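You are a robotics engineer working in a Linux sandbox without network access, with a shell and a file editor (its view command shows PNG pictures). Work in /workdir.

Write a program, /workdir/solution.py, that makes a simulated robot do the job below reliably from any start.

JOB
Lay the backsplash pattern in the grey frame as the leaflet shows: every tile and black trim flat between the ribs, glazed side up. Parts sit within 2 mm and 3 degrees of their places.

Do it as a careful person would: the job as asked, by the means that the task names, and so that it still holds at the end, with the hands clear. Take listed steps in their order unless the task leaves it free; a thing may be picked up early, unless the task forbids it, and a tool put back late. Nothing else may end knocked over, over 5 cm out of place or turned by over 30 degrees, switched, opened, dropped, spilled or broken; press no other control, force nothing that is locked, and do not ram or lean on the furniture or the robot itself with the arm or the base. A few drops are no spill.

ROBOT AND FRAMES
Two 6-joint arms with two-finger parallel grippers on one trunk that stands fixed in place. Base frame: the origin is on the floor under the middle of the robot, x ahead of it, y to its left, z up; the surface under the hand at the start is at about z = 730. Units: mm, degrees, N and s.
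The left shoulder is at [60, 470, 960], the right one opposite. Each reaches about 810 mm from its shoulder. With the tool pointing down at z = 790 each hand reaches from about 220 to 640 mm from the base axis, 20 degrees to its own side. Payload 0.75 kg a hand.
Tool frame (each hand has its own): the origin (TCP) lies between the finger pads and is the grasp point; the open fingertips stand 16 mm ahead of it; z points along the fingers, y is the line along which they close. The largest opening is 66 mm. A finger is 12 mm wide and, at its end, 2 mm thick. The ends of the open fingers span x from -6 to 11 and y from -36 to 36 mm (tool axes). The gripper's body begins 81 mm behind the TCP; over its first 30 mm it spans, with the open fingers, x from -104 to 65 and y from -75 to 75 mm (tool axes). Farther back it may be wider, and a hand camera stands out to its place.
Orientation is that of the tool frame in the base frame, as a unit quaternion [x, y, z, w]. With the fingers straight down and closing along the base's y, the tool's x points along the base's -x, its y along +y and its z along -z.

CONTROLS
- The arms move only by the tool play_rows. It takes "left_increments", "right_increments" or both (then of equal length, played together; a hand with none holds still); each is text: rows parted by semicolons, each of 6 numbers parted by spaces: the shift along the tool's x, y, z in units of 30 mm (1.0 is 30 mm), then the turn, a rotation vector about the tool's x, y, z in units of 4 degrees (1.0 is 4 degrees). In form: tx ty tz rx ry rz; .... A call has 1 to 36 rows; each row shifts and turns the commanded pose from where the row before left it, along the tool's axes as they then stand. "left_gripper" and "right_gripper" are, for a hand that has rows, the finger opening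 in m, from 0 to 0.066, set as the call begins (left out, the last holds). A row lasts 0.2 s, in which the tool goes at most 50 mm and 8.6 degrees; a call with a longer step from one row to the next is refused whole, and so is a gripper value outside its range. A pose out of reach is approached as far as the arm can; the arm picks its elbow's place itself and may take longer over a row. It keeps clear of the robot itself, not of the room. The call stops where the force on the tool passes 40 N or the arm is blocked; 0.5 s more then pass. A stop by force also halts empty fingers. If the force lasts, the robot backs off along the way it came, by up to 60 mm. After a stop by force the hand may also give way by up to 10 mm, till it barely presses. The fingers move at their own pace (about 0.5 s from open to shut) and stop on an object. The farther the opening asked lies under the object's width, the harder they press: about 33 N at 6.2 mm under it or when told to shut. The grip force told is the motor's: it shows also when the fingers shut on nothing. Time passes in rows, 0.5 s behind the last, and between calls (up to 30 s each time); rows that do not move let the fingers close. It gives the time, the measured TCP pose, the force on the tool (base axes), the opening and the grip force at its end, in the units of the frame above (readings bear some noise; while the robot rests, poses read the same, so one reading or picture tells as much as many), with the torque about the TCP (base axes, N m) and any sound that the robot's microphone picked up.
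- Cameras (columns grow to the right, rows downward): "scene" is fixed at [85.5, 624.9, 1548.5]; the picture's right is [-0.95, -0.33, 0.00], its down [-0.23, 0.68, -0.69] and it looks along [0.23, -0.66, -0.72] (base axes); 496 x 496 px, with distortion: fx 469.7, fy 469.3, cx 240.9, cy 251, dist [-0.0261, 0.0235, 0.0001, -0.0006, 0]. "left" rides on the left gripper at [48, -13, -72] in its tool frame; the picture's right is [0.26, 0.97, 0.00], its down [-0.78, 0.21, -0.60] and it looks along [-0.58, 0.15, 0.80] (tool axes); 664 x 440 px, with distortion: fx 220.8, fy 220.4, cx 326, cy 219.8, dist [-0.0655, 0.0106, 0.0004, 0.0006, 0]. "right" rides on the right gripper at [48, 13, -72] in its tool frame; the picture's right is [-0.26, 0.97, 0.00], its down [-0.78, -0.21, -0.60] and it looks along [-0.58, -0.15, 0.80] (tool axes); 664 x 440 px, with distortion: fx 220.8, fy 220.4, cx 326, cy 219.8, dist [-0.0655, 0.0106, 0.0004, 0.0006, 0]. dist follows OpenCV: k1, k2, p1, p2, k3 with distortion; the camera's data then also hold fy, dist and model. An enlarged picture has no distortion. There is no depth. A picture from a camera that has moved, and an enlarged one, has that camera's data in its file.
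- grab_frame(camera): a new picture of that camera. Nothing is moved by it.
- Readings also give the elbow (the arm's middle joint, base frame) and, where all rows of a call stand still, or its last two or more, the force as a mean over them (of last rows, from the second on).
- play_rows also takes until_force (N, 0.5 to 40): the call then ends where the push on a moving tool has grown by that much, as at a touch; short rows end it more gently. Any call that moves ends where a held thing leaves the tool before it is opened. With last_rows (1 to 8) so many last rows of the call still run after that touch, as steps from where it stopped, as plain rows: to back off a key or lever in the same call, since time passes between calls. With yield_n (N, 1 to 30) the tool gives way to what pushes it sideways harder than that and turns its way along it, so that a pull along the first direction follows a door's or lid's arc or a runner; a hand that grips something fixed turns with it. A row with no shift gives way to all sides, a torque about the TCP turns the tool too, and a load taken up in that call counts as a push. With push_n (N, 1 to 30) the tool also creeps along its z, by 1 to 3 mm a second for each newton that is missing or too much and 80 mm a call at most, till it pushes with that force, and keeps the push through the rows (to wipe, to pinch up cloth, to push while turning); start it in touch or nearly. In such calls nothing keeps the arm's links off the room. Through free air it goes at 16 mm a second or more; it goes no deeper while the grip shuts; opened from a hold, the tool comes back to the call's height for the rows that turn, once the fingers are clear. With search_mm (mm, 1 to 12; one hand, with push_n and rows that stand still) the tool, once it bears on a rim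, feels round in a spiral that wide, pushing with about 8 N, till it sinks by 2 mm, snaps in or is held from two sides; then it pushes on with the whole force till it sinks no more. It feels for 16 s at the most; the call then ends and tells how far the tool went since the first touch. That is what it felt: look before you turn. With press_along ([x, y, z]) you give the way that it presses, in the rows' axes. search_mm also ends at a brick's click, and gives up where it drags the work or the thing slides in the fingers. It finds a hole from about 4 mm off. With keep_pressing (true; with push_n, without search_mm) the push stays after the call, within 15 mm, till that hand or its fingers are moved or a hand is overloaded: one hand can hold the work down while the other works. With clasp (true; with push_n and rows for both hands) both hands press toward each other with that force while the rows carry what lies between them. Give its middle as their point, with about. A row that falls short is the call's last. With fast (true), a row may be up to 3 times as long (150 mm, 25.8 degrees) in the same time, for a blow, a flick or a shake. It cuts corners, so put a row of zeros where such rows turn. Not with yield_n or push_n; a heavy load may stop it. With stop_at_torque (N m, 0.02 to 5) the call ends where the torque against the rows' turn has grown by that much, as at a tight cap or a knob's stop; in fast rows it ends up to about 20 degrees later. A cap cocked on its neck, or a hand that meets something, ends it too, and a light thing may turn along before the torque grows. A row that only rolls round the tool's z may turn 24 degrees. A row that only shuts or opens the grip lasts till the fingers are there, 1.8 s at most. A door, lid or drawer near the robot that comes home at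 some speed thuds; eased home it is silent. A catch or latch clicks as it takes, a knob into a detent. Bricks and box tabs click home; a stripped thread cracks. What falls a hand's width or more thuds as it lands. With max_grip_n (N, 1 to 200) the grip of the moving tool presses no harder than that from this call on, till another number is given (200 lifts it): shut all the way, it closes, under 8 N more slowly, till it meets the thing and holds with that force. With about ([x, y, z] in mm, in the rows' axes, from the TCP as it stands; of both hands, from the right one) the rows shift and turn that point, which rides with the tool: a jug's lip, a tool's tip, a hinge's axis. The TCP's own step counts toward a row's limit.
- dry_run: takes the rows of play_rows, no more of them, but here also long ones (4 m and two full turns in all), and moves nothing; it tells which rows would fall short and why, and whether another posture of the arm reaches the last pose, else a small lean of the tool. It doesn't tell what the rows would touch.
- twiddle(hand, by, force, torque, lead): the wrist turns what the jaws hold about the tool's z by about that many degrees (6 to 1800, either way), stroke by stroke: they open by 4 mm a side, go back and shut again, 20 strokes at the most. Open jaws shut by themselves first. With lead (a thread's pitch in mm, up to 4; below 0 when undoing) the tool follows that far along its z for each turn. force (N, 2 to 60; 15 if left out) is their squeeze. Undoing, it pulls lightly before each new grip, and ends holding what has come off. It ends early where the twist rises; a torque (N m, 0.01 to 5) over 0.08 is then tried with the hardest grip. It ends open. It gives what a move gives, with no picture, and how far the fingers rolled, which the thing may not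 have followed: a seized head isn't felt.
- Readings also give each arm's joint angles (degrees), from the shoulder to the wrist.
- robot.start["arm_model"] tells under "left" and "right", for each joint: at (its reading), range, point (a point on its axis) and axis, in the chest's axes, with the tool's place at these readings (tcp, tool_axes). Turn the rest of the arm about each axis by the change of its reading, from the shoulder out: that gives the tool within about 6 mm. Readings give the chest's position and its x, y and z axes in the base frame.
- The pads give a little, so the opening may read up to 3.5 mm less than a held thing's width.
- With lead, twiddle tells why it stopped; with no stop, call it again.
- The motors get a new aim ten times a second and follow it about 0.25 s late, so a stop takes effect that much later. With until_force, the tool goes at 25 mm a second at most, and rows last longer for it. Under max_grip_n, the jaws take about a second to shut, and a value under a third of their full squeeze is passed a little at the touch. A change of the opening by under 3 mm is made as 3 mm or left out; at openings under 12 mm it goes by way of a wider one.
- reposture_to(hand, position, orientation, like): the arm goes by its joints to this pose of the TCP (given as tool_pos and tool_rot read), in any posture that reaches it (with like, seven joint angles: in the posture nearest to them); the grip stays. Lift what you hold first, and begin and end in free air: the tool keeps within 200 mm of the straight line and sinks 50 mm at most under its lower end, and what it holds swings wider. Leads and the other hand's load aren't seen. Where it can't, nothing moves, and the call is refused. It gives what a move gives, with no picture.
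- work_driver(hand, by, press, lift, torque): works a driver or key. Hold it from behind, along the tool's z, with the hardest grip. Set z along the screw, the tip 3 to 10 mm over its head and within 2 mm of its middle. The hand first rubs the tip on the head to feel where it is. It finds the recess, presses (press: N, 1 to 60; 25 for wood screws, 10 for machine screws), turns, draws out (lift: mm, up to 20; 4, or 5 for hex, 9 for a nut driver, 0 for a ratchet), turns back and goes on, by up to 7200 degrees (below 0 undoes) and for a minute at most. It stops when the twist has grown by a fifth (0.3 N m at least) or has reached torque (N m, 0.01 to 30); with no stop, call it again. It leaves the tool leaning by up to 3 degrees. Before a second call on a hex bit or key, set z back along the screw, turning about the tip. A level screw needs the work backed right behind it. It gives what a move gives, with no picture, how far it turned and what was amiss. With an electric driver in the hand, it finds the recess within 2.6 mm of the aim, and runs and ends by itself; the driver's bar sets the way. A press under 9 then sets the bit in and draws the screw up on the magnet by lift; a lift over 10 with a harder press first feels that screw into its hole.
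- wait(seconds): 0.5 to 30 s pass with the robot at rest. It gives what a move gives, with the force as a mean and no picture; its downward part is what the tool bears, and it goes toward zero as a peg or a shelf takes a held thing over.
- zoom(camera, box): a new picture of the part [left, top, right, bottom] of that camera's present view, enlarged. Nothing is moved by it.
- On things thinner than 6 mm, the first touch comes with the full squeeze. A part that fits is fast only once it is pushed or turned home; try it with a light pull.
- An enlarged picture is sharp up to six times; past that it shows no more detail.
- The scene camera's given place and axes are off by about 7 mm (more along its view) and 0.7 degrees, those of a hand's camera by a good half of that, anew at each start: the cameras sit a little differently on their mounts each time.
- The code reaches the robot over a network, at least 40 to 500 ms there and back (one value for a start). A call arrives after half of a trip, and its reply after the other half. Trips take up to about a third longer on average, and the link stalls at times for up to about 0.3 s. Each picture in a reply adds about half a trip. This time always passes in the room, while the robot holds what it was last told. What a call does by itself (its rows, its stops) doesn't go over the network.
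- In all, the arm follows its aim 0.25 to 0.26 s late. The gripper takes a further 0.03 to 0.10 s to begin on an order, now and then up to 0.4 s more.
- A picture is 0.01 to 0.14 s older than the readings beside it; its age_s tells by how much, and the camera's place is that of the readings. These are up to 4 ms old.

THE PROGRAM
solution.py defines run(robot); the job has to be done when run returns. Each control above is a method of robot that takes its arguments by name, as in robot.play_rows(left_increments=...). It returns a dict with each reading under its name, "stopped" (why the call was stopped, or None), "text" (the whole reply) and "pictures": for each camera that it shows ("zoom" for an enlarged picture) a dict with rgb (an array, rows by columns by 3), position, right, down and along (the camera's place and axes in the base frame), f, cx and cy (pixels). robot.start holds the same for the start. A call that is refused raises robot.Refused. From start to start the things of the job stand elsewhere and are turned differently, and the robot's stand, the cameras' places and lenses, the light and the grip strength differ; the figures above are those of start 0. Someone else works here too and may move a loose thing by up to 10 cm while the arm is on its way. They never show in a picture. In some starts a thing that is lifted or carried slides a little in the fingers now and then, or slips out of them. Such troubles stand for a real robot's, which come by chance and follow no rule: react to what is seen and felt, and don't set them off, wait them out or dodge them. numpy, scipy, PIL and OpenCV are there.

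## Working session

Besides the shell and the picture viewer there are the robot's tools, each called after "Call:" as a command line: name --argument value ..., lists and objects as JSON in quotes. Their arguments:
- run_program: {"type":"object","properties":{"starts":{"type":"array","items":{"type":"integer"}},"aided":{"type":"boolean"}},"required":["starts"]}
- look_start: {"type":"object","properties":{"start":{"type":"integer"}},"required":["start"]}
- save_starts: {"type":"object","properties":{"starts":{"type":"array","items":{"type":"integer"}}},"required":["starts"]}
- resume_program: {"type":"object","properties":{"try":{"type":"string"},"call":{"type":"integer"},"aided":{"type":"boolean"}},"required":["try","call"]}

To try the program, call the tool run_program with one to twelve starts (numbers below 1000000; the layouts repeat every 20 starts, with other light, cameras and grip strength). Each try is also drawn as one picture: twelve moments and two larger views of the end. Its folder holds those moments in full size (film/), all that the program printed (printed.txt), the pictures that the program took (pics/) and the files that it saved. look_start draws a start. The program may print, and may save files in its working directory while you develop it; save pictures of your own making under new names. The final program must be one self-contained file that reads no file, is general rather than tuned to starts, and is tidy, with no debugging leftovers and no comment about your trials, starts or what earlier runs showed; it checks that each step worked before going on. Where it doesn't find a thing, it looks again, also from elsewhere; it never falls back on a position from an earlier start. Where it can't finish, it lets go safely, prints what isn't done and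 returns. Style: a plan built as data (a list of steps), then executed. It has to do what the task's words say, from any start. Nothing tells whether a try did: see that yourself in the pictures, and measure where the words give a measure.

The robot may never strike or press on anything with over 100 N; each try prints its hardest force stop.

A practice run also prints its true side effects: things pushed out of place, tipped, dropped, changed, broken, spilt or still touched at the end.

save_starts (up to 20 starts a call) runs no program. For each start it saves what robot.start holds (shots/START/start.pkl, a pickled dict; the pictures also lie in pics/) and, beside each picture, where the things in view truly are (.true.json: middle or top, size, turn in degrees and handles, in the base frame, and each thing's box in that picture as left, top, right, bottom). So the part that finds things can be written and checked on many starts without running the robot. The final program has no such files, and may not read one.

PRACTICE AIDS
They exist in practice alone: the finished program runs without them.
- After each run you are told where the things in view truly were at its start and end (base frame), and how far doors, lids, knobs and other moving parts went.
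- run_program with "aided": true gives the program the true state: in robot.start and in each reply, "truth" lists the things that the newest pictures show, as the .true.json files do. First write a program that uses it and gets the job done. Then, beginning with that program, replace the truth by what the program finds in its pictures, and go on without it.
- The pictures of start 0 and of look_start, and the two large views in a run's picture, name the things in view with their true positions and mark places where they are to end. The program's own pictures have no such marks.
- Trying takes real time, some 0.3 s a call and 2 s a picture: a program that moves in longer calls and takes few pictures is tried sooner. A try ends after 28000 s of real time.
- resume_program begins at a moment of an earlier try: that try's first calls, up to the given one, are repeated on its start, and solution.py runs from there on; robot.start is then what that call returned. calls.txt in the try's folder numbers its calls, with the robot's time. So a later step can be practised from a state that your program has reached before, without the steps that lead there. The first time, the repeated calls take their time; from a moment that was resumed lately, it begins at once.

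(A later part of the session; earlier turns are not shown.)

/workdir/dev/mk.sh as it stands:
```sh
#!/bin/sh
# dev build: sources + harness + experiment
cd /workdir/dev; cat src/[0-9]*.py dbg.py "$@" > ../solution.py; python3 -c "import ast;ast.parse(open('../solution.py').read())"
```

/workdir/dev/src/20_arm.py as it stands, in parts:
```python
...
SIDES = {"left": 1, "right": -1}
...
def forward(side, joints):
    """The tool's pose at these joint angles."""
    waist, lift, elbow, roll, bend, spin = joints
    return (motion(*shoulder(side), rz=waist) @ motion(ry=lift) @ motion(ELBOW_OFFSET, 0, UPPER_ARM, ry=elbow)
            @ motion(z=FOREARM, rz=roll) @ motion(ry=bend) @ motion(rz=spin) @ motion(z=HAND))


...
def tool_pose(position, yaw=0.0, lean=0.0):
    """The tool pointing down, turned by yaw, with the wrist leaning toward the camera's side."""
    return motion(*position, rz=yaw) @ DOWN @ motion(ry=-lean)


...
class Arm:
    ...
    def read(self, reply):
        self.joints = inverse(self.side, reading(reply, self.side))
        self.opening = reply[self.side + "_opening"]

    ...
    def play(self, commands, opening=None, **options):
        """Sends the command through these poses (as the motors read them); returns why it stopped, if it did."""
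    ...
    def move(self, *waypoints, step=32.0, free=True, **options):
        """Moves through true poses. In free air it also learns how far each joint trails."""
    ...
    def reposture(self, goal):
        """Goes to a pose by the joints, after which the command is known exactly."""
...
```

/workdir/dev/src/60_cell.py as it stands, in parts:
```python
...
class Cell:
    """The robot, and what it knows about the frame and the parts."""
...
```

```bash
cd /workdir; grep -v "found" runs/009*/printed.txt | cut -c1-190 | head -190
```

```text
   lead [-0.06 -0.99 -0.01  0.27 -0.24 -0.41]
   lead [-0.34 -1.14  0.19 -0.05 -0.43 -0.32]
   frame left 487 590 moved [27.81 -3.69 -3.5  -0.98  4.05  5.29]
   frame left 454 570 moved [-0.17 -2.7   0.19 -0.18 -0.13 -0.04]
   frame left 458 516 moved [ 0.19  0.61 -0.2  -0.07  0.04 -0.  ]
   frame right 446 543 moved [-7.34 -6.18 -3.49  0.04  2.65 -0.9 ]
   frame right 425 565 moved [-0.19  0.91 -0.03  0.18 -0.07 -0.  ]
   frame right 425 503 moved [ 0.14 -0.5  -0.76  0.01  0.14  0.01]
16 parts
checkpoint 0 call 28
blue square tile at row 1, column 1 hand on right Grip(lean=0, offset=0) call 28 False
   part 84 84 moved [ 0.78  0.68 -1.03  0.31 -0.19  0.12]
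   part 84 84 moved [ 0.2  -0.13  0.51  0.14 -0.06  0.1 ]
   grasp miss [ 0.33 -0.86  0.9   0.23  0.26 -0.13]
   held 65 65 moved [ 0.19  0.01  0.44  0.35 -0.11 -0.23]
   held 58 64 moved [-0.37 -0.19  1.15 -0.17  2.12  0.02]
   frame right 311 445 moved [-0.27  0.83 -0.25 -0.19 -0.08  0.1 ]
blue square tile at row 1, column 1 lay left Grip(lean=0, offset=0) call 43 (array([1, 1]), 10, np.float64(0.0))
   part 83 84 moved [-0.57  0.81  0.09 -0.2   0.04 -0.45]
   part 84 84 moved [-0.32 -0.06 -1.15 -0.37 -0.18 -0.17]
   grasp miss [-0.89  0.32  0.87  0.    0.23  0.05]
   held 62 62 moved [ 0.03  0.01  0.75  0.35 -0.24 -0.03]
   held 62 62 moved [ 0.04 -0.01 -0.12  0.04  0.07 -0.01]
   frame left 200 291 moved [ 0.68 -0.52  0.06 -0.14  0.1  -0.04]
   gap hover [ 5.79 -2.12 10.03] aim [3.5 3. ]
   gap above [3.32 3.15 7.48] [0.04 0.02 0.35]
   held 62 62 moved [-0.02  0.03  0.14  0.13 -0.01 -0.02]
   frame left 189 269 moved [ 0.38  0.2   0.17 -0.11  0.08 -0.05]
   gap landed [ 2.19  4.21 -0.58] [ 0.07 -0.43  0.22] [-0.07 -0.04  0.02 -0.14 -0.49  0.52]
   held 62 62 moved [-0.07  0.    0.04  0.12 -0.87  0.13]
   frame left 183 268 moved [ 0.47 -0.25  0.28 -0.14  0.07 -0.04]
   gap pulled [ 0.07  5.63 -0.8 ] [-0.06 -0.53 -0.18] [ 1.4   0.03 -0.51  0.32 -0.51  1.17]
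   gap relaxed [ 0.43  6.58 -0.19]
   frame left 256 311 moved [-0.14 -0.14  0.56 -0.13 -0.01 -0.02]
   part 84 84 moved [ 0.98 -5.59  2.29 -5.92 -0.1   1.91]
   RESULT blue square tile at row 1, column 1 [ 1.11 -5.72  2.35 -5.92 -0.1   1.9 ] TRUE [ 1. -7.  3.] yaw 2 tilt 7 frame [455.0, 40.0] -90.0
checkpoint 1 call 65
white square tile at row 1, column 2 hand on right Grip(lean=0, offset=0) call 65 False
   part 84 84 moved [ 0.92  1.44 -0.86 -0.04  0.34 -0.49]
   part 84 84 moved [ 0.7  -0.1   0.24  0.14 -0.12 -0.1 ]
   grasp miss [ 0.22  0.45  0.79 -0.02  0.02  0.13]
   held 62 64 moved [-0.52  0.09  0.57  0.15 -0.63  0.19]
   held 47 65 moved [0.09 0.   0.05 0.06 0.32 0.02]
   frame right 308 424 moved [-0.07 -0.48 -0.64 -0.09  0.01 -0.  ]
white square tile at row 1, column 2 lay left Grip(lean=0, offset=0) call 83 (array([-1, -1]), 10, np.float64(-90.00000000000001))
   part 84 84 moved [-0.53  1.44 -0.53 -0.04  0.11  0.02]
   part 84 84 moved [ 0.07 -0.08  0.31 -0.05 -0.1  -0.04]
   grasp miss [-1.93 -1.38  0.35 -0.25 -0.11  0.04]
   held 63 63 moved [-0.54  0.03 -0.31 -0.35 -0.21 -0.06]
   held 45 63 moved [ 1.32  0.14 -0.85  0.33  1.85  0.38]
   frame left 211 343 moved [-0.13 -0.26 -0.4   0.14 -0.1  -0.03]
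   gap hover [ 4.27  7.84 16.03] aim [3.5 3. ]
   gap above [3.94 2.33 9.09] [-0.22 -0.05 -0.03]
   held 46 62 moved [0.25 0.02 0.02 0.25 1.99 0.47]
   frame left 181 343 moved [ 0.31 -0.03 -0.42  0.1  -0.03 -0.04]
   gap landed [ 1.72  0.93 -0.95] [0.1  2.31 0.71] [ 0.1  -0.15 -0.01  0.12 -0.86  0.21]
   held 53 62 moved [-0.34 -0.01  0.29 -0.14  0.43 -0.48]
   frame left 200 373 moved [-0.23 -0.06 -0.1  -0.   -0.    0.01]
   gap pulled [-2.73 -8.18  3.1 ] [ 0.7  -0.23 -0.91] [ 0.62 -1.86  0.33 -0.08 -0.1   0.11]
   gap relaxed [-2.88 -9.2   3.02]
   frame left 269 420 moved [ 0.13  0.15 -0.27  0.09 -0.01 -0.02]
   part 79 83 moved [-0.33 -8.56  1.63 -5.21  0.81 -3.69]
   RESULT white square tile at row 1, column 2 [-0.42 -8.63  1.75 -5.21  0.81 -3.71] TRUE [-1. -9.  3.] yaw -5 tilt 8 frame [455.0, 40.0] -90.0
checkpoint 2 call 105
blue square tile at row 1, column 3 hand on right Grip(lean=0, offset=0) call 105 False
   part 84 84 moved [ 1.49  0.97 -0.96  0.27 -0.2  -0.04]
   part 84 84 moved [ 0.41 -0.44  0.19  0.12 -0.17  0.04]
   grasp miss [ 0.42 -0.57  0.98  0.2   0.07  0.08]
   held 65 65 moved [0.05 0.08 0.62 0.2  0.01 0.11]
   held 65 65 moved [-0.03  0.04  0.17  0.09  0.24  0.09]
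   frame right 326 441 moved [ 0.15  0.16  0.64  0.02 -0.04  0.04]
blue square tile at row 1, column 3 lay left Grip(lean=0, offset=0) call 120 (array([-1, -1]), 10, np.float64(-90.00000000000001))
   part 84 84 moved [-0.95  1.57  0.11 -0.23  0.11 -0.18]
   part 84 84 moved [ 0.1  -0.13 -0.09 -0.23 -0.18 -0.09]
   grasp miss [-0.94 -0.87  0.82 -0.23 -0.15  0.26]
   held 62 62 moved [-0.2   0.08 -0.47 -0.12 -0.28  0.16]
   held 62 62 moved [ 0.04 -0.01 -0.09 -0.13 -0.08 -0.04]
   frame left 191 314 moved [-0.29 -0.26 -0.81 -0.01  0.01 -0.01]
   gap hover [ 1.71  3.41 13.6 ] aim [3.5 3. ]
   gap above [4.54 3.32 6.88] [-0.18 -0.16  0.09]
   held 61 62 moved [-0.17 -0.02  0.27 -0.44 -2.36  0.02]
   frame left 180 316 moved [ 0.56  0.15  0.28  0.07 -0.03  0.03]
   gap landed [ 3.73  3.35 -0.37] [-0.25 -2.48 -0.04] [-0.02  0.08  0.6   0.1  -0.76 -0.19]
   held 52 61 moved [ 0.   -0.08  0.23 -0.05  0.66  0.19]
   frame left 141 311 moved [-2.93  2.68 -0.2  -0.04 -0.06  0.83]
   gap pulled [-4.76 -4.9   0.26] [ 1.02 -0.6   0.05] [-0.05 -1.48  0.04  0.29  0.98 -0.31]
   gap relaxed [-4.76 -5.    0.36]
   frame left 215 388 moved [-3.54  3.08  0.24  0.03 -0.1   0.98]
   part 60 60 moved [-3.75 -3.95 -0.61  0.54  1.24  1.08]
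   RESULT blue square tile at row 1, column 3 [-3.75 -3.95 -0.61  0.54  1.24  1.08] TRUE [0.26 0.43 0.  ] yaw 0 tilt 0 frame [451.0, 43.0] -89.0
checkpoint 3 call 141
blue square tile at row 1, column 4 lay right Grip(lean=16, offset=0) call 141 (array([-1, -1]), 13, np.float64(0.0))
   part 84 84 moved [ 0.38 -1.   -0.93  0.28 -0.36 -0.38]
   part 84 84 moved [ 0.31 -0.22  0.54  0.17 -0.22  0.1 ]
   grasp miss [ 0.67  0.56  0.73  0.02  0.1  -0.05]
   held 60 62 moved [-0.03  0.1   0.29  0.26 -0.08 -0.03]
   held 59 62 moved [-0.05  0.02  0.09 -0.34  1.16 -0.13]
   frame right 67 306 moved [-3.05  3.6  -0.91 -0.22  0.12  0.8 ]
   gap hover [-0.03 -1.83  4.66] aim [3.5 3. ]
   gap above [2.06 1.97 4.81] [-0.24  0.24 -0.18]
   held 57 62 moved [ 0.43 -0.28 -0.44  0.09 -0.07  0.23]
   frame right 98 301 moved [-2.07  3.46 -0.77  0.72 -0.21  1.19]
   gap landed [6.02 7.56 1.71] [ 0.87 -0.82  0.65] [-0.52  0.15 -0.59 -0.28  0.04  0.33]
   held 59 61 moved [-0.4   0.26  0.54 -0.26  1.01 -0.18]
   frame right 116 298 moved [-1.92  2.87 -0.9  -0.1  -0.02  0.69]
   gap pulled [ -0.26 -10.48   2.3 ] [ 0.38  0.34 -0.88] [ 0.23 -2.14  0.38 -0.49 -0.23  0.28]
   gap relaxed [  0.66 -10.12   5.71]
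   frame right 190 341 moved [-3.32  4.17  1.13  0.29  0.27  0.81]
   part 84 84 moved [ -0.39 -10.44   5.43   0.3   -1.04  -0.18]
   RESULT blue square tile at row 1, column 4 [ -0.39 -10.44   5.43   0.3   -1.04  -0.18] TRUE [ 0.43 47.74  0.  ] yaw 0 tilt 0 frame [451.0, 43.0] -89.0
checkpoint 4 call 164
white square tile at row 1, column 5 lay right Grip(lean=0, offset=0) call 164 (array([-1, -1]), 17, np.float64(0.0))
   part 84 84 moved [ 0.8   1.18 -1.01  0.11  0.14 -0.47]
   part 84 84 moved [-0.22  0.17  0.19  0.07 -0.17 -0.06]
   grasp miss [-1.87  0.79 -0.33 -0.22 -0.27 -0.05]
   held 61 64 moved [-0.12  0.09  0.71 -0.07 -0.57 -0.  ]
   held 62 64 moved [ 0.17  0.13 -0.24 -0.09 -0.28  0.05]
   frame right 142 387 moved [-2.11  4.68  0.94  0.06  0.37  0.64]
   gap hover [-4.41  3.44 10.23] aim [3.5 3. ]
   gap above [5.51 5.21 8.57] [ 0.3  -0.36 -0.02]
   held 62 64 moved [ 0.14 -0.01 -0.   -0.04  1.57 -0.1 ]
   frame right 122 349 moved [-2.13  4.55  0.56 -0.07  0.47  0.6 ]
   gap landed [4.58 4.94 3.24] [ 0.48  1.3  -0.33] [-0.18  0.16  0.47 -0.08 -0.58 -0.36]
   held 62 63 moved [-0.12  0.03  0.19  0.24 -2.24 -0.05]
   frame right 107 373 moved [1.28 3.32 1.6  0.32 0.86 0.22]
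   gap pulled [-4.03  3.25  4.1 ] [ 2.01 -3.49 -0.11] [-0.48 -1.74  1.05 -0.7   0.61 -0.4 ]
   gap relaxed [-6.25 -0.8   5.9 ]
   frame right 203 505 moved [-3.82  3.49  1.45  0.3   0.42  0.48]
   part 54 84 moved [-5.42 -6.48 10.14  9.72 -0.96 -7.73]
   RESULT white square tile at row 1, column 5 [-5.42 -6.48 10.14  9.72 -0.96 -7.73] TRUE [ -2.44 -11.23  11.  ] yaw -8 tilt 18 frame [450.0, 42.0] -89.0
checkpoint 5 call 190
blue square tile at row 1, column 6 lay right Grip(lean=0, offset=0) call 190 (array([-1, -1]), 13, np.float64(0.0))
   part 84 84 moved [ 0.37 -1.2  -1.01  0.27 -0.17 -0.19]
   part 84 84 moved [-0.05  0.19 -0.25  0.22 -0.17  0.04]
   grasp miss [-0.1  -1.25 -0.   -0.07 -0.13 -0.  ]
   held 64 64 moved [-0.44  0.11  1.   -0.14  0.19  0.12]
   held 57 64 moved [ 0.01 -0.   -0.   -0.35 -0.25 -0.03]
   frame right 104 371 moved [-1.52  4.22 -0.64 -0.57  0.16 -0.11]
   gap hover [-0.81  2.33  8.33] aim [3.5 3. ]
   gap above [2.79 2.82 7.19] [-0.01  0.32  0.24]
   held 62 62 moved [ 0.17 -0.04  0.25  0.47  5.48 -0.1 ]
   frame right 85 338 moved [ 0.16  3.15 -3.08 -0.5   0.45  0.08]
   gap landed [6.52 1.79 5.33] [ 0.73  4.5  -0.24] [ 0.1   0.36 -0.28  0.01 -0.13  0.31]
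   held 54 63 moved [-0.1  -0.    0.26 -0.47  0.27 -0.22]
   frame right 92 330 moved [-3.21  3.04  0.85  0.04  0.3   0.4 ]
   gap pulled [-1.47 -7.19  3.78] [ 0.35 -0.75 -0.97] [ 0.71 -1.2   0.6  -0.45 -0.26  0.1 ]
   gap relaxed [-1.78 -7.46  3.59]
   frame right 142 417 moved [-2.2   3.09 -1.04 -0.22  0.52  0.32]
   part 66 84 moved [-3.83 -8.76  2.37 -7.79 -1.84 -1.78]
   RESULT blue square tile at row 1, column 6 [-3.83 -8.76  2.37 -7.79 -1.84 -1.78] TRUE [ -1.33 -14.25   3.  ] yaw -3 tilt 9 frame [450.0, 42.0] -89.0
checkpoint 6 call 209
green long tile at row 2, column 3 lay left Grip(lean=0, offset=0) call 209 (array([1, 1]), 10, np.float64(0.0))
   part 132 132 moved [ 1.03  0.89 -1.17 -0.1   0.14 -0.31]
   part 132 132 moved [ 0.15  0.06  0.39 -0.09  0.07 -0.07]
   grasp miss [-0.53  0.34  0.5   0.01 -0.21 -0.04]
   held 110 110 moved [-0.47  0.04  0.12 -0.18  0.11  0.14]
   held 109 110 moved [ 0.01 -0.01 -0.1   0.2  -0.29 -0.03]
   frame left 156 410 moved [-0.3   1.72 -0.06  0.08  0.15  0.16]
   gap hover [ 6.53  5.13 13.19] aim [3.5 3. ]
   gap above [3.15 3.01 8.63] [-0.33 -0.01 -0.35]
   held 107 111 moved [-0.26  0.03  0.34  0.22 -2.88  0.16]
   frame left 173 406 moved [-2.08  1.71  0.    0.01  0.46  0.05]
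   gap landed [1.8  4.8  4.56] [-0.5  -3.18  0.44] [ 0.14  0.03 -0.87  0.24 -0.32  0.21]
   held 106 109 moved [-0.36 -0.06  0.2   0.15 -4.38  0.05]
   frame left 237 402 moved [-4.3   1.78  0.55 -0.16  0.14  0.77]
   gap pulled [1.62 5.1  4.77] [-0.11 -4.31 -1.05] [ 1.9  -0.02 -0.9   0.01 -0.1   0.93]
   gap relaxed [1.63 5.08 4.5 ]
   frame left 286 493 moved [-4.56  2.05  0.68 -0.01  0.02  0.69]
   part 132 132 moved [-1.67 -4.34  5.67 -0.18  0.47 -0.31]
   RESULT green long tile at row 2, column 3 [-1.67 -4.34  5.67 -0.18  0.47 -0.31] TRUE [ 3.3  -7.05  5.  ] yaw -1 tilt 0 frame [450.0, 42.0] -89.0
checkpoint 7 call 232
white long tile at row 2, column 1 lay left Grip(lean=0, offset=0) call 232 (array([ 1, -1]), 13, np.float64(-90.00000000000001))
   part 132 132 moved [ 0.82  2.01 -1.22  0.1   0.35 -0.2 ]
   part 130 132 moved [ 0.11 -0.69  0.2   0.04  0.04 -0.11]
   grasp miss [-0.72  0.45  0.45  0.27 -0.01 -0.33]
   held 95 112 moved [-0.44 -0.   -0.04 -0.02 -0.31 -0.37]
   held 100 112 moved [ 0.    0.04 -0.09  0.07  0.   -0.01]
   frame left 181 557 moved [-1.34  2.63 -0.7   0.02  0.76  0.88]
   gap hover [ 6.17  0.29 14.17] aim [3.5 3. ]
   gap above [4.34 2.22 6.59] [-0.2   0.17 -0.09]
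   held 110 111 moved [-0.33 -0.09  0.69  1.09 -1.73  0.41]
   frame left 181 536 moved [-3.61  2.17  0.14  0.07 -0.22  0.74]
   gap landed [-0.06  4.69  7.36] [ 1.76 -2.3   0.52] [ 0.2   1.   -0.45  0.14 -0.39 -0.07]
   held 110 111 moved [-0.08 -0.02  0.07  0.46 -1.52  0.16]
   frame left 163 513 moved [-3.91  2.12  0.39  0.15 -0.18  0.75]
   gap pulled [-7.06  0.77  6.38] [ 1.68 -1.86  1.13] [-0.49  0.83 -0.61 -0.47  0.28  0.5 ]
   gap relaxed [-8.11  0.16  6.24]
   frame left 173 706 moved [-4.38  2.7  -0.8  -0.51 -0.97  0.74]
   part 76 114 moved [ 7.58 -6.01 10.36  7.85 -0.83  0.54]
   RESULT white long tile at row 2, column 1 [ 7.58 -6.01 10.36  7.85 -0.83  0.54] TRUE [11.41  0.48 11.  ] yaw -1 tilt 23 frame [451.0, 42.0] -89.0
```

View /workdir/runs/009_start16/film.png

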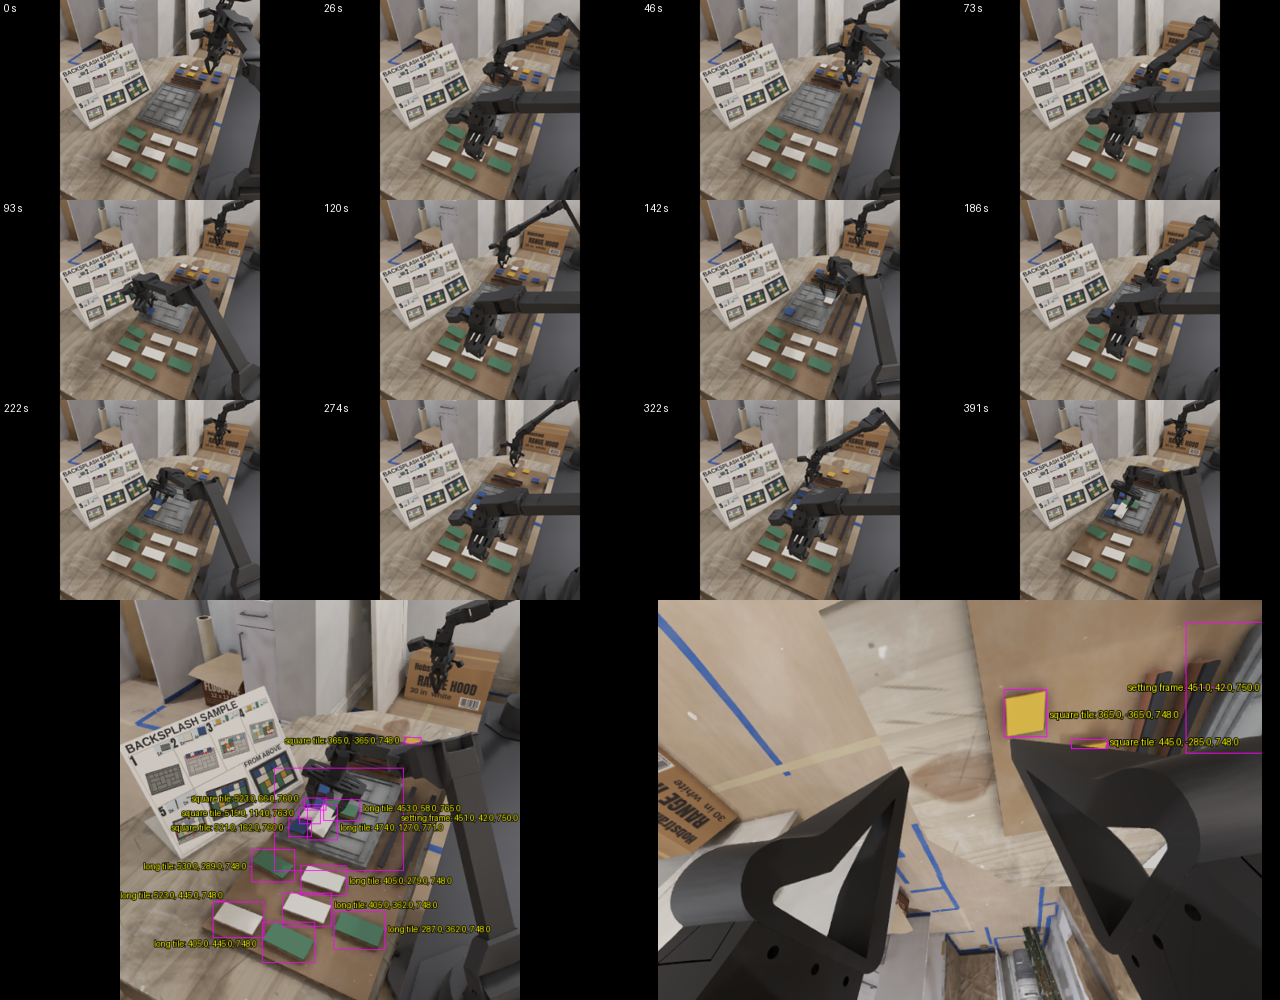

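```bash
cd /workdir/dev; cat > e7.py <<'E'

def main(robot):
    c=Cell(robot)
    for arm in c.arms.values(): arm.reposture(tool_pose((340, 440 * SIDES[arm.side], 930)))
    arm=c.arms['left'];D=[]
    for P in (tool_pose((500,130,830)),tool_pose((380,200,830),-60,15)):
        arm.move(P);q0=arm.joints+arm.lead;w=np.array([.4,1,.6,.6,.6,.6])
        print('pose',arm.joints)
        for u in np.r_[np.arange(0,2.1,.25),np.arange(1.75,-2.6,-.25),np.arange(-2.25,.6,.25)]:
            arm.play([forward('left',q0+u*w)]);print(f'{u:5.2f}',arm.joints+0-q0,arm.lead,robot.last['left_ft_force'])
        for k in range(2): arm.read(robot.wait(seconds=3));print('wait ',arm.joints-q0,arm.lead)
        for u,n in ((3.5,1),(6.5,3),(9.5,10),(6,1),(3,3),(0,10)):
            q=arm.joints+arm.lead
            arm.play([forward('left',x) for x in np.linspace(q,q0+u*w,n+1)[1:]]);print(f'{u:5.2f} n{n}',arm.joints+0-q0,arm.lead)
E
./mk.sh e7.py
```

```text
(no output)
```

Call:
run_program --starts '[16]' --aided true

```text
start 16: the program ran to its end; ended at 106 s after 98 calls; force stops 1, the hardest at 41 N; side effects: none; picture: runs/010_start16/film.png
truly, at the start (base frame, mm): setting frame middle [455.0, 40.0, 750.0], turned -90.0 degrees; long tile middle [405.0, 279.0, 748.0], turned 3.0 degrees; long tile middle [405.0, 445.0, 748.0], turned -2.0 degrees; long tile middle [523.0, 362.0, 748.0], turned 0.0 degrees; long tile middle [287.0, 279.0, 748.0], turned 2.0 degrees; square tile middle [445.0, -285.0, 748.0], turned -93.0 degrees; long tile middle [405.0, 362.0, 748.0], turned 3.0 degrees; long tile middle [530.0, 289.0, 748.0], turned 171.0 degrees; long tile middle [287.0, 362.0, 748.0], turned 0.0 degrees; long tile middle [523.0, 445.0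, 748.0], turned 2.0 degrees; square tile middle [365.0, -365.0, 748.0], turned -93.0 degrees; square tile middle [285.0, -285.0, 748.0], turned -87.0 degrees; square tile middle [445.0, -365.0, 748.0], turned -92.0 degrees; square tile middle [525.0, -285.0, 748.0], turned -90.0 degrees; square tile middle [285.0, -365.0, 748.0], turned -88.0 degrees; square tile middle [525.0, -365.0, 748.0], turned -93.0 degrees
truly, at the end (base frame, mm): setting frame middle [455.0, 40.0, 750.0], turned -90.0 degrees; long tile middle [405.0, 279.0, 748.0], turned 3.0 degrees; long tile middle [405.0, 445.0, 748.0], turned -2.0 degrees; long tile middle [523.0, 362.0, 748.0], turned 0.0 degrees; long tile middle [287.0, 279.0, 748.0], turned 2.0 degrees; square tile middle [445.0, -285.0, 748.0], turned -93.0 degrees; long tile middle [405.0, 362.0, 748.0], turned 3.0 degrees; long tile middle [530.0, 289.0, 748.0], turned 171.0 degrees; long tile middle [287.0, 362.0, 748.0], turned 0.0 degrees; long tile middle [523.0, 445.0, 748.0], turned 2.0 degrees; square tile middle [365.0, -365.0, 748.0], turned -93.0 degrees; square tile middle [285.0, -285.0, 748.0], turned -87.0 degrees; square tile middle [445.0, -365.0, 748.0], turned -92.0 degrees; square tile middle [525.0, -285.0, 748.0], turned -90.0 degrees; square tile middle [285.0, -365.0, 748.0], turned -88.0 degrees; square tile middle [525.0, -365.0, 748.0], turned -93.0 degrees
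 0.44 -0.04] [1.1, -1.1, -4.5]
-1.25 [-0.47  0.58 -0.27 -0.8  -1.14 -0.86] [-0.03 -1.83 -0.48  0.05  0.39  0.11] [2.8, -3.1, -4.0]
-1.50 [-0.43  0.43 -0.35 -1.37 -1.14 -0.49] [-0.17 -1.93 -0.55  0.47  0.24 -0.41] [1.7, -1.7, -3.4]
-1.75 [-0.75 -0.04 -0.36 -1.1  -1.41 -0.96] [ 0.05 -1.71 -0.69  0.05  0.36 -0.09] [2.3, -2.2, -4.5]
-2.00 [-0.75 -0.41 -0.31 -1.41 -1.67 -0.83] [-0.05 -1.59 -0.89  0.21  0.47 -0.37] [1.8, -2.2, -5.5]
-2.25 [-0.66 -0.59 -0.67 -1.82 -1.53 -0.93] [-0.24 -1.66 -0.68  0.47  0.18 -0.42] [1.5, -0.5, -4.0]
-2.50 [-0.99 -0.85 -0.87 -1.52 -1.58 -1.45] [-0.01 -1.65 -0.63  0.02  0.08 -0.05] [1.0, -1.6, -5.3]
-2.25 [-0.87 -0.92 -0.88 -2.1  -1.93 -0.54] [-0.03 -1.33 -0.47  0.75  0.58 -0.81] [3.8, -2.7, -1.8]
-2.00 [-0.73 -0.87 -0.95 -2.19 -1.76 -0.24] [-0.07 -1.13 -0.25  0.99  0.56 -0.96] [2.1, -1.5, -1.6]
-1.75 [-0.63 -0.91 -0.89 -1.65 -1.5  -0.38] [-0.07 -0.84 -0.16  0.6   0.45 -0.67] [2.7, -1.7, -1.8]
-1.50 [-0.7  -0.93 -0.66 -1.27 -1.6  -0.62] [ 0.1  -0.57 -0.24  0.37  0.7  -0.28] [1.6, -1.0, 0.9]
-1.25 [-0.54 -0.89 -0.54 -1.4  -1.28 -0.38] [ 0.04 -0.36 -0.21  0.65  0.53 -0.37] [-2.5, 1.2, 1.6]
-1.00 [-0.51 -0.6  -0.61 -0.71 -1.22 -0.5 ] [ 0.11 -0.4   0.01  0.11  0.62 -0.1 ] [0.5, -0.6, 3.8]
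-0.75 [-0.35 -0.37 -0.45 -0.94 -1.23 -0.05] [ 0.05 -0.38  0.    0.49  0.78 -0.4 ] [-1.1, 1.0, 3.0]
-0.50 [-0.25  0.01 -0.42 -0.64 -1.04 -0.23] [ 0.05 -0.51  0.12  0.34  0.74 -0.07] [0.3, -0.5, 1.9]
-0.25 [-0.24  0.2  -0.2  -0.56 -0.87 -0.17] [ 0.14 -0.45  0.05  0.41  0.72  0.02] [0.8, -0.6, 2.7]
 0.00 [-0.21  0.43 -0.08 -0.28 -0.5  -0.17] [ 0.21 -0.43  0.08  0.28  0.5   0.17] [0.0, 0.6, 1.4]
 0.25 [-0.04  0.42  0.36 -0.49 -0.65  0.3 ] [ 0.14 -0.17 -0.21  0.64  0.8  -0.15] [0.3, -1.6, 2.8]
 0.50 [ 0.02  0.69  0.35 -0.21 -0.08  0.48] [ 0.18 -0.19 -0.05  0.51  0.38 -0.18] [-0.7, 0.7, 2.0]
wait  [ 0.04  0.76  0.35 -0.22 -0.03  0.44] [ 0.16 -0.26 -0.05  0.52  0.33 -0.14]
wait  [ 0.07  0.82  0.36 -0.24  0.02  0.49] [ 0.13 -0.32 -0.06  0.54  0.28 -0.19]
 3.50 n1 [1.26 3.85 1.95 1.58 1.4  1.76] [ 0.14 -0.35  0.15  0.52  0.7   0.34]
 6.50 n3 [2.72 6.99 3.39 3.19 3.46 4.43] [-0.12 -0.49  0.51  0.71  0.44 -0.53]
 9.50 n10 [2.5  7.45 3.91 5.25 3.79 6.75] [ 1.3   2.05  1.79  0.45  1.91 -1.05]
 6.00 n1 [2.73 7.42 3.85 3.68 3.22 3.68] [-0.33 -1.42 -0.25 -0.08  0.38 -0.08]
 3.00 n3 [1.44 4.97 2.44 1.23 1.11 2.65] [-0.24 -1.97 -0.64  0.57  0.69 -0.85]
 0.00 n10 [ 0.25  1.89  0.6  -0.17 -0.58  0.41] [-0.25 -1.89 -0.6   0.17  0.58 -0.41]
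calls 98 real s 78 robot s 106.4
```

```bash
cd /workdir; cat runs/010*/printed.txt | cut -c1-150
```

```text
pose [-37.83  50.52  56.57   0.08  74.13 -37.62]
 0.00 [ 0.04  0.71  0.72 -0.34 -0.53  0.45] [-0.04 -0.71 -0.72  0.34  0.53 -0.45] [-9.1, 6.2, 0.7]
 0.25 [ 0.03  1.23  0.27 -0.07  0.19  0.37] [ 0.07 -0.98 -0.12  0.22 -0.04 -0.22] [-9.9, 6.7, 1.1]
 0.50 [0.04 1.22 0.3  0.1  0.14 0.33] [ 0.16 -0.72 -0.    0.2   0.16 -0.03] [-0.9, 0.0, 2.1]
 0.75 [0.12 1.18 0.94 0.33 0.01 0.46] [ 0.18 -0.43 -0.49  0.12  0.44 -0.01] [0.9, -1.1, 2.9]
 1.00 [0.35 1.5  0.94 0.36 0.42 0.68] [ 0.05 -0.5  -0.34  0.24  0.18 -0.08] [0.6, -1.2, 0.8]
 1.25 [0.35 1.54 1.32 0.76 0.44 0.67] [ 0.15 -0.29 -0.57 -0.01  0.31  0.08] [-0.3, 0.6, 2.5]
 1.50 [0.54 1.81 1.26 0.77 0.8  0.87] [ 0.06 -0.31 -0.36  0.13  0.1   0.03] [-2.7, 1.8, 0.8]
 1.75 [0.68 2.12 1.29 0.84 0.94 0.87] [ 0.02 -0.37 -0.24  0.21  0.11  0.18] [0.0, -0.6, 1.9]
 2.00 [0.68 2.46 1.6  1.21 0.98 0.99] [ 0.12 -0.46 -0.4  -0.01  0.22  0.21] [-4.7, 3.5, 1.6]
 1.75 [0.7  2.59 1.43 1.16 1.27 1.02] [-0.   -0.84 -0.38 -0.11 -0.22  0.03] [-7.1, 5.8, 0.1]
 1.50 [0.73 2.42 0.95 0.89 1.3  0.91] [-0.13 -0.92 -0.05  0.01 -0.4  -0.01] [-5.6, 3.5, 1.4]
 1.25 [0.67 2.47 0.85 0.77 1.12 0.99] [-0.17 -1.22 -0.1  -0.02 -0.37 -0.24] [-1.5, 0.7, 0.5]
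 1.00 [0.54 2.5  0.79 0.69 0.67 0.77] [-0.14 -1.5  -0.19 -0.09 -0.07 -0.17] [4.9, -2.5, -1.3]
 0.75 [0.37 2.41 0.71 0.71 0.44 0.71] [-0.07 -1.66 -0.26 -0.26  0.01 -0.26] [9.0, -5.9, -0.7]
 0.50 [0.35 2.43 0.43 0.39 0.31 0.32] [-0.15 -1.93 -0.13 -0.09 -0.01 -0.02] [5.8, -6.0, -2.2]
 0.25 [ 0.26  2.26  0.72  0.16 -0.26  0.3 ] [-0.16 -2.01 -0.57 -0.01  0.41 -0.15] [9.5, -7.7, -2.2]
 0.00 [ 0.09  2.35  0.51 -0.02 -0.11  0.18] [-0.09 -2.35 -0.51  0.02  0.11 -0.18] [6.4, -5.7, -4.5]
-0.25 [-0.07  1.83  0.37  0.03 -0.27 -0.33] [-0.03 -2.08 -0.52 -0.18  0.12  0.18] [12.3, -8.6, -2.3]
-0.50 [-0.09  1.67  0.57 -0.21 -0.21 -0.29] [-0.11 -2.17 -0.87 -0.09 -0.09 -0.01] [2.1, -1.1, -4.2]
-0.75 [-0.14  1.19  0.46 -0.43 -0.65 -0.27] [-0.16 -1.94 -0.91 -0.02  0.2  -0.18] [10.1, -7.8, -3.1]
-1.00 [-0.26  1.12 -0.   -0.73 -0.5  -0.42] [-0.14 -2.12 -0.6   0.13 -0.1  -0.18] [4.3, -4.2, -2.1]
-1.25 [-0.39  0.83  0.05 -0.72 -0.83 -0.45] [-0.11 -2.08 -0.8  -0.03  0.08 -0.3 ] [8.9, -6.2, -2.9]
-1.50 [-0.49  0.72 -0.01 -0.66 -0.91 -0.67] [-0.11 -2.22 -0.89 -0.24  0.01 -0.23] [7.2, -5.5, -3.7]
-1.75 [-0.57  0.21 -0.04 -0.96 -1.49 -1.02] [-0.13 -1.96 -1.01 -0.09  0.44 -0.03] [10.4, -7.8, -2.2]
-2.00 [-0.69  0.23 -0.65 -1.16 -1.19 -1.08] [-0.11 -2.23 -0.55 -0.04 -0.01 -0.12] [8.5, -7.2, -3.2]
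-2.25 [-0.88  0.11 -1.03 -1.13 -1.27 -1.29] [-0.02 -2.36 -0.32 -0.22 -0.08 -0.06] [6.2, -5.3, -2.3]
-2.50 [-0.85  0.05 -1.09 -1.48 -1.28 -1.51] [-0.15 -2.55 -0.41 -0.02 -0.22  0.01] [4.4, -3.4, -3.6]
-2.25 [-0.87 -0.27 -0.75 -1.35 -1.64 -1.45] [-0.03 -1.98 -0.6  -0.    0.29  0.1 ] [8.0, -6.5, -3.2]
-2.00 [-0.91 -0.25 -0.87 -1.24 -1.31 -1.29] [ 0.11 -1.75 -0.33  0.04  0.11  0.09] [0.9, -0.3, -2.0]
-1.75 [-0.87 -0.3  -0.41 -1.13 -1.49 -1.16] [ 0.17 -1.45 -0.64  0.08  0.44  0.11] [8.7, -7.1, -0.8]
-1.50 [-0.81 -0.14 -0.68 -1.06 -0.73 -1.12] [ 0.21 -1.36 -0.22  0.16 -0.17  0.22] [0.7, -0.8, -1.2]
-1.25 [-0.76 -0.26 -0.51 -0.73 -0.81 -1.05] [ 0.26 -0.99 -0.24 -0.02  0.06  0.3 ] [0.9, -1.4, -0.7]
-1.00 [-0.57 -0.19 -0.61 -0.68 -0.3  -0.87] [ 0.17 -0.81  0.01  0.08 -0.3   0.27] [-2.9, 2.2, 0.9]
-0.75 [-0.39 -0.2  -0.34 -0.66 -0.4  -0.7 ] [ 0.09 -0.55 -0.11  0.21 -0.05  0.25] [0.7, -1.2, 2.3]
-0.50 [-0.43  0.01 -0.07 -0.27 -0.43 -0.49] [ 0.23 -0.51 -0.23 -0.03  0.13  0.19] [-3.7, 3.5, 0.9]
-0.25 [-0.26  0.47 -0.08 -0.32  0.1  -0.32] [ 0.16 -0.72 -0.07  0.17 -0.25  0.17] [-8.8, 7.0, 0.8]
 0.00 [-0.24  0.53 -0.15 -0.32  0.11 -0.29] [ 0.24 -0.53  0.15  0.32 -0.11  0.29] [-0.2, 0.5, 2.4]
 0.25 [-0.23  0.5   0.65  0.07 -0.21 -0.28] [ 0.33 -0.25 -0.5   0.08  0.36  0.43] [1.0, -1.3, 2.8]
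 0.50 [ 0.15  0.8   0.59 -0.02  0.04  0.02] [ 0.05 -0.3  -0.29  0.32  0.26  0.28] [-1.0, 0.1, 1.3]
wait  [ 0.16  0.93  0.53 -0.    0.14  0.02] [ 0.04 -0.43 -0.23  0.3   0.16  0.28]
wait  [ 0.15  0.93  0.72  0.09  0.02 -0.02] [ 0.05 -0.43 -0.42  0.21  0.28  0.32]
 3.50 n1 [1.46 3.21 3.26 2.11 1.38 2.03] [-0.06  0.29 -1.16 -0.01  0.72  0.07]
 6.50 n3 [1.36 3.96 3.19 3.11 2.76 2.91] [1.24 2.54 0.71 0.79 1.14 0.99]
   [stopped] stopped in row 9 (left hand): the force on the tool passed its limit at 41 N (the readings are from after the stop); the commanded pose i
 9.50 n10 [1.13 4.12 2.95 3.95 3.71 3.27] [ 0.04 -0.92 -0.1   0.13 -0.06 -0.02]
 6.00 n1 [1.28 4.09 3.07 3.59 3.33 3.39] [1.12 1.91 0.53 0.01 0.27 0.21]
 3.00 n3 [1.25 4.07 2.42 1.76 1.57 1.81] [-0.05 -1.07 -0.62  0.04  0.23 -0.01]
 0.00 n10 [ 0.2   2.34  0.51 -0.12 -0.18 -0.03] [-0.2  -2.34 -0.51  0.12  0.18  0.03]
pose [-37.62  18.05 115.53 -10.16  32.49  30.2 ]
 0.00 [-0.16  1.5   0.45 -0.26 -0.7  -0.15] [ 0.16 -1.5  -0.45  0.26  0.7   0.15] [5.3, -4.7, -4.1]
 0.25 [-0.18  1.43  0.48 -0.02 -0.44 -0.38] [ 0.28 -1.18 -0.33  0.17  0.59  0.53] [0.9, -1.2, -3.2]
 0.50 [ 0.09  1.43  0.55 -0.47 -0.53  0.77] [ 0.11 -0.93 -0.25  0.77  0.83 -0.47] [2.4, -2.4, -1.6]
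 0.75 [ 0.15  1.44  0.52  0.08 -0.26  0.74] [ 0.15 -0.69 -0.07  0.37  0.71 -0.29] [2.1, -0.9, 0.6]
 1.00 [ 0.2   1.41  0.68  0.25 -0.04  0.65] [ 0.2  -0.41 -0.08  0.35  0.64 -0.05] [1.3, -0.2, 1.5]
 1.25 [0.46 1.48 0.92 0.06 0.05 1.16] [ 0.04 -0.23 -0.17  0.69  0.7  -0.41] [1.0, -1.0, 1.6]
 1.50 [0.47 1.67 1.01 0.61 0.58 0.93] [ 0.13 -0.17 -0.11  0.29  0.32 -0.03] [-1.2, 1.5, 3.2]
 1.75 [0.48 1.74 1.32 0.73 0.43 0.87] [ 0.22  0.01 -0.27  0.32  0.62  0.18] [0.3, -0.3, 2.3]
 2.00 [0.63 2.05 1.42 0.79 0.51 1.08] [ 0.17 -0.05 -0.22  0.41  0.69  0.12] [-0.8, 0.6, 3.0]
 1.75 [0.6  2.11 1.45 1.01 0.65 0.83] [ 0.1  -0.36 -0.4   0.04  0.4   0.22] [-1.9, 1.6, 1.8]
 1.50 [0.46 2.01 1.53 0.85 0.3  0.73] [ 0.14 -0.51 -0.63  0.05  0.6   0.17] [0.2, -0.6, -0.3]
 1.25 [0.51 2.11 1.45 0.44 0.4  1.  ] [-0.01 -0.86 -0.7   0.31  0.35 -0.25] [-1.5, 1.4, -0.8]
 1.00 [0.34 2.04 1.41 0.58 0.01 0.32] [ 0.06 -1.04 -0.81  0.02  0.59  0.28] [-1.1, 1.7, -2.3]
 0.75 [ 0.2   2.06  1.05  0.51 -0.03  0.12] [ 0.1  -1.31 -0.6  -0.06  0.48  0.33] [0.0, 0.3, -4.3]
 0.50 [ 0.04  2.01  0.92  0.42 -0.22 -0.06] [ 0.16 -1.51 -0.62 -0.12  0.52  0.36] [3.2, -0.9, -4.3]
 0.25 [ 0.04  1.9   0.81  0.03 -0.23  0.28] [ 0.06 -1.65 -0.66  0.12  0.38 -0.13] [2.0, -2.5, -5.0]
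 0.00 [ 0.05  1.76  0.54 -0.21 -0.31  0.05] [-0.05 -1.76 -0.54  0.21  0.31 -0.05] [1.5, -0.2, -5.6]
-0.25 [-0.22  1.3   0.61 -0.22 -0.77 -0.24] [ 0.12 -1.55 -0.76  0.07  0.62  0.09] [2.2, -2.5, -5.2]
-0.50 [-0.23  1.1   0.41 -0.53 -0.5  -0.04] [ 0.03 -1.6  -0.71  0.23  0.2  -0.26] [1.3, -0.5, -4.1]
-0.75 [-0.22  0.89  0.25 -0.77 -0.74 -0.31] [-0.08 -1.64 -0.7   0.32  0.29 -0.14] [2.0, -1.3, -3.5]
-1.00 [-0.42  0.65  0.17 -0.62 -1.04 -0.56] [ 0.02 -1.65 -0.77  0.02  0.44 -0.04] [1.1, -1.1, -4.5]
-1.25 [-0.47  0.58 -0.27 -0.8  -1.14 -0.86] [-0.03 -1.83 -0.48  0.05  0.39  0.11] [2.8, -3.1, -4.0]
-1.50 [-0.43  0.43 -0.35 -1.37 -1.14 -0.49] [-0.17 -1.93 -0.55  0.47  0.24 -0.41] [1.7, -1.7, -3.4]
-1.75 [-0.75 -0.04 -0.36 -1.1  -1.41 -0.96] [ 0.05 -1.71 -0.69  0.05  0.36 -0.09] [2.3, -2.2, -4.5]
-2.00 [-0.75 -0.41 -0.31 -1.41 -1.67 -0.83] [-0.05 -1.59 -0.89  0.21  0.47 -0.37] [1.8, -2.2, -5.5]
-2.25 [-0.66 -0.59 -0.67 -1.82 -1.53 -0.93] [-0.24 -1.66 -0.68  0.47  0.18 -0.42] [1.5, -0.5, -4.0]
-2.50 [-0.99 -0.85 -0.87 -1.52 -1.58 -1.45] [-0.01 -1.65 -0.63  0.02  0.08 -0.05] [1.0, -1.6, -5.3]
-2.25 [-0.87 -0.92 -0.88 -2.1  -1.93 -0.54] [-0.03 -1.33 -0.47  0.75  0.58 -0.81] [3.8, -2.7, -1.8]
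-2.00 [-0.73 -0.87 -0.95 -2.19 -1.76 -0.24] [-0.07 -1.13 -0.25  0.99  0.56 -0.96] [2.1, -1.5, -1.6]
-1.75 [-0.63 -0.91 -0.89 -1.65 -1.5  -0.38] [-0.07 -0.84 -0.16  0.6   0.45 -0.67] [2.7, -1.7, -1.8]
-1.50 [-0.7  -0.93 -0.66 -1.27 -1.6  -0.62] [ 0.1  -0.57 -0.24  0.37  0.7  -0.28] [1.6, -1.0, 0.9]
-1.25 [-0.54 -0.89 -0.54 -1.4  -1.28 -0.38] [ 0.04 -0.36 -0.21  0.65  0.53 -0.37] [-2.5, 1.2, 1.6]
-1.00 [-0.51 -0.6  -0.61 -0.71 -1.22 -0.5 ] [ 0.11 -0.4   0.01  0.11  0.62 -0.1 ] [0.5, -0.6, 3.8]
-0.75 [-0.35 -0.37 -0.45 -0.94 -1.23 -0.05] [ 0.05 -0.38  0.    0.49  0.78 -0.4 ] [-1.1, 1.0, 3.0]
-0.50 [-0.25  0.01 -0.42 -0.64 -1.04 -0.23] [ 0.05 -0.51  0.12  0.34  0.74 -0.07] [0.3, -0.5, 1.9]
-0.25 [-0.24  0.2  -0.2  -0.56 -0.87 -0.17] [ 0.14 -0.45  0.05  0.41  0.72  0.02] [0.8, -0.6, 2.7]
 0.00 [-0.21  0.43 -0.08 -0.28 -0.5  -0.17] [ 0.21 -0.43  0.08  0.28  0.5   0.17] [0.0, 0.6, 1.4]
 0.25 [-0.04  0.42  0.36 -0.49 -0.65  0.3 ] [ 0.14 -0.17 -0.21  0.64  0.8  -0.15] [0.3, -1.6, 2.8]
 0.50 [ 0.02  0.69  0.35 -0.21 -0.08  0.48] [ 0.18 -0.19 -0.05  0.51  0.38 -0.18] [-0.7, 0.7, 2.0]
wait  [ 0.04  0.76  0.35 -0.22 -0.03  0.44] [ 0.16 -0.26 -0.05  0.52  0.33 -0.14]
wait  [ 0.07  0.82  0.36 -0.24  0.02  0.49] [ 0.13 -0.32 -0.06  0.54  0.28 -0.19]
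 3.50 n1 [1.26 3.85 1.95 1.58 1.4  1.76] [ 0.14 -0.35  0.15  0.52  0.7   0.34]
 6.50 n3 [2.72 6.99 3.39 3.19 3.46 4.43] [-0.12 -0.49  0.51  0.71  0.44 -0.53]
 9.50 n10 [2.5  7.45 3.91 5.25 3.79 6.75] [ 1.3   2.05  1.79  0.45  1.91 -1.05]
 6.00 n1 [2.73 7.42 3.85 3.68 3.22 3.68] [-0.33 -1.42 -0.25 -0.08  0.38 -0.08]
 3.00 n3 [1.44 4.97 2.44 1.23 1.11 2.65] [-0.24 -1.97 -0.64  0.57  0.69 -0.85]
 0.00 n10 [ 0.25  1.89  0.6  -0.17 -0.58  0.41] [-0.25 -1.89 -0.6   0.17  0.58 -0.41]
calls 98 real s 78 robot s 106.4
```

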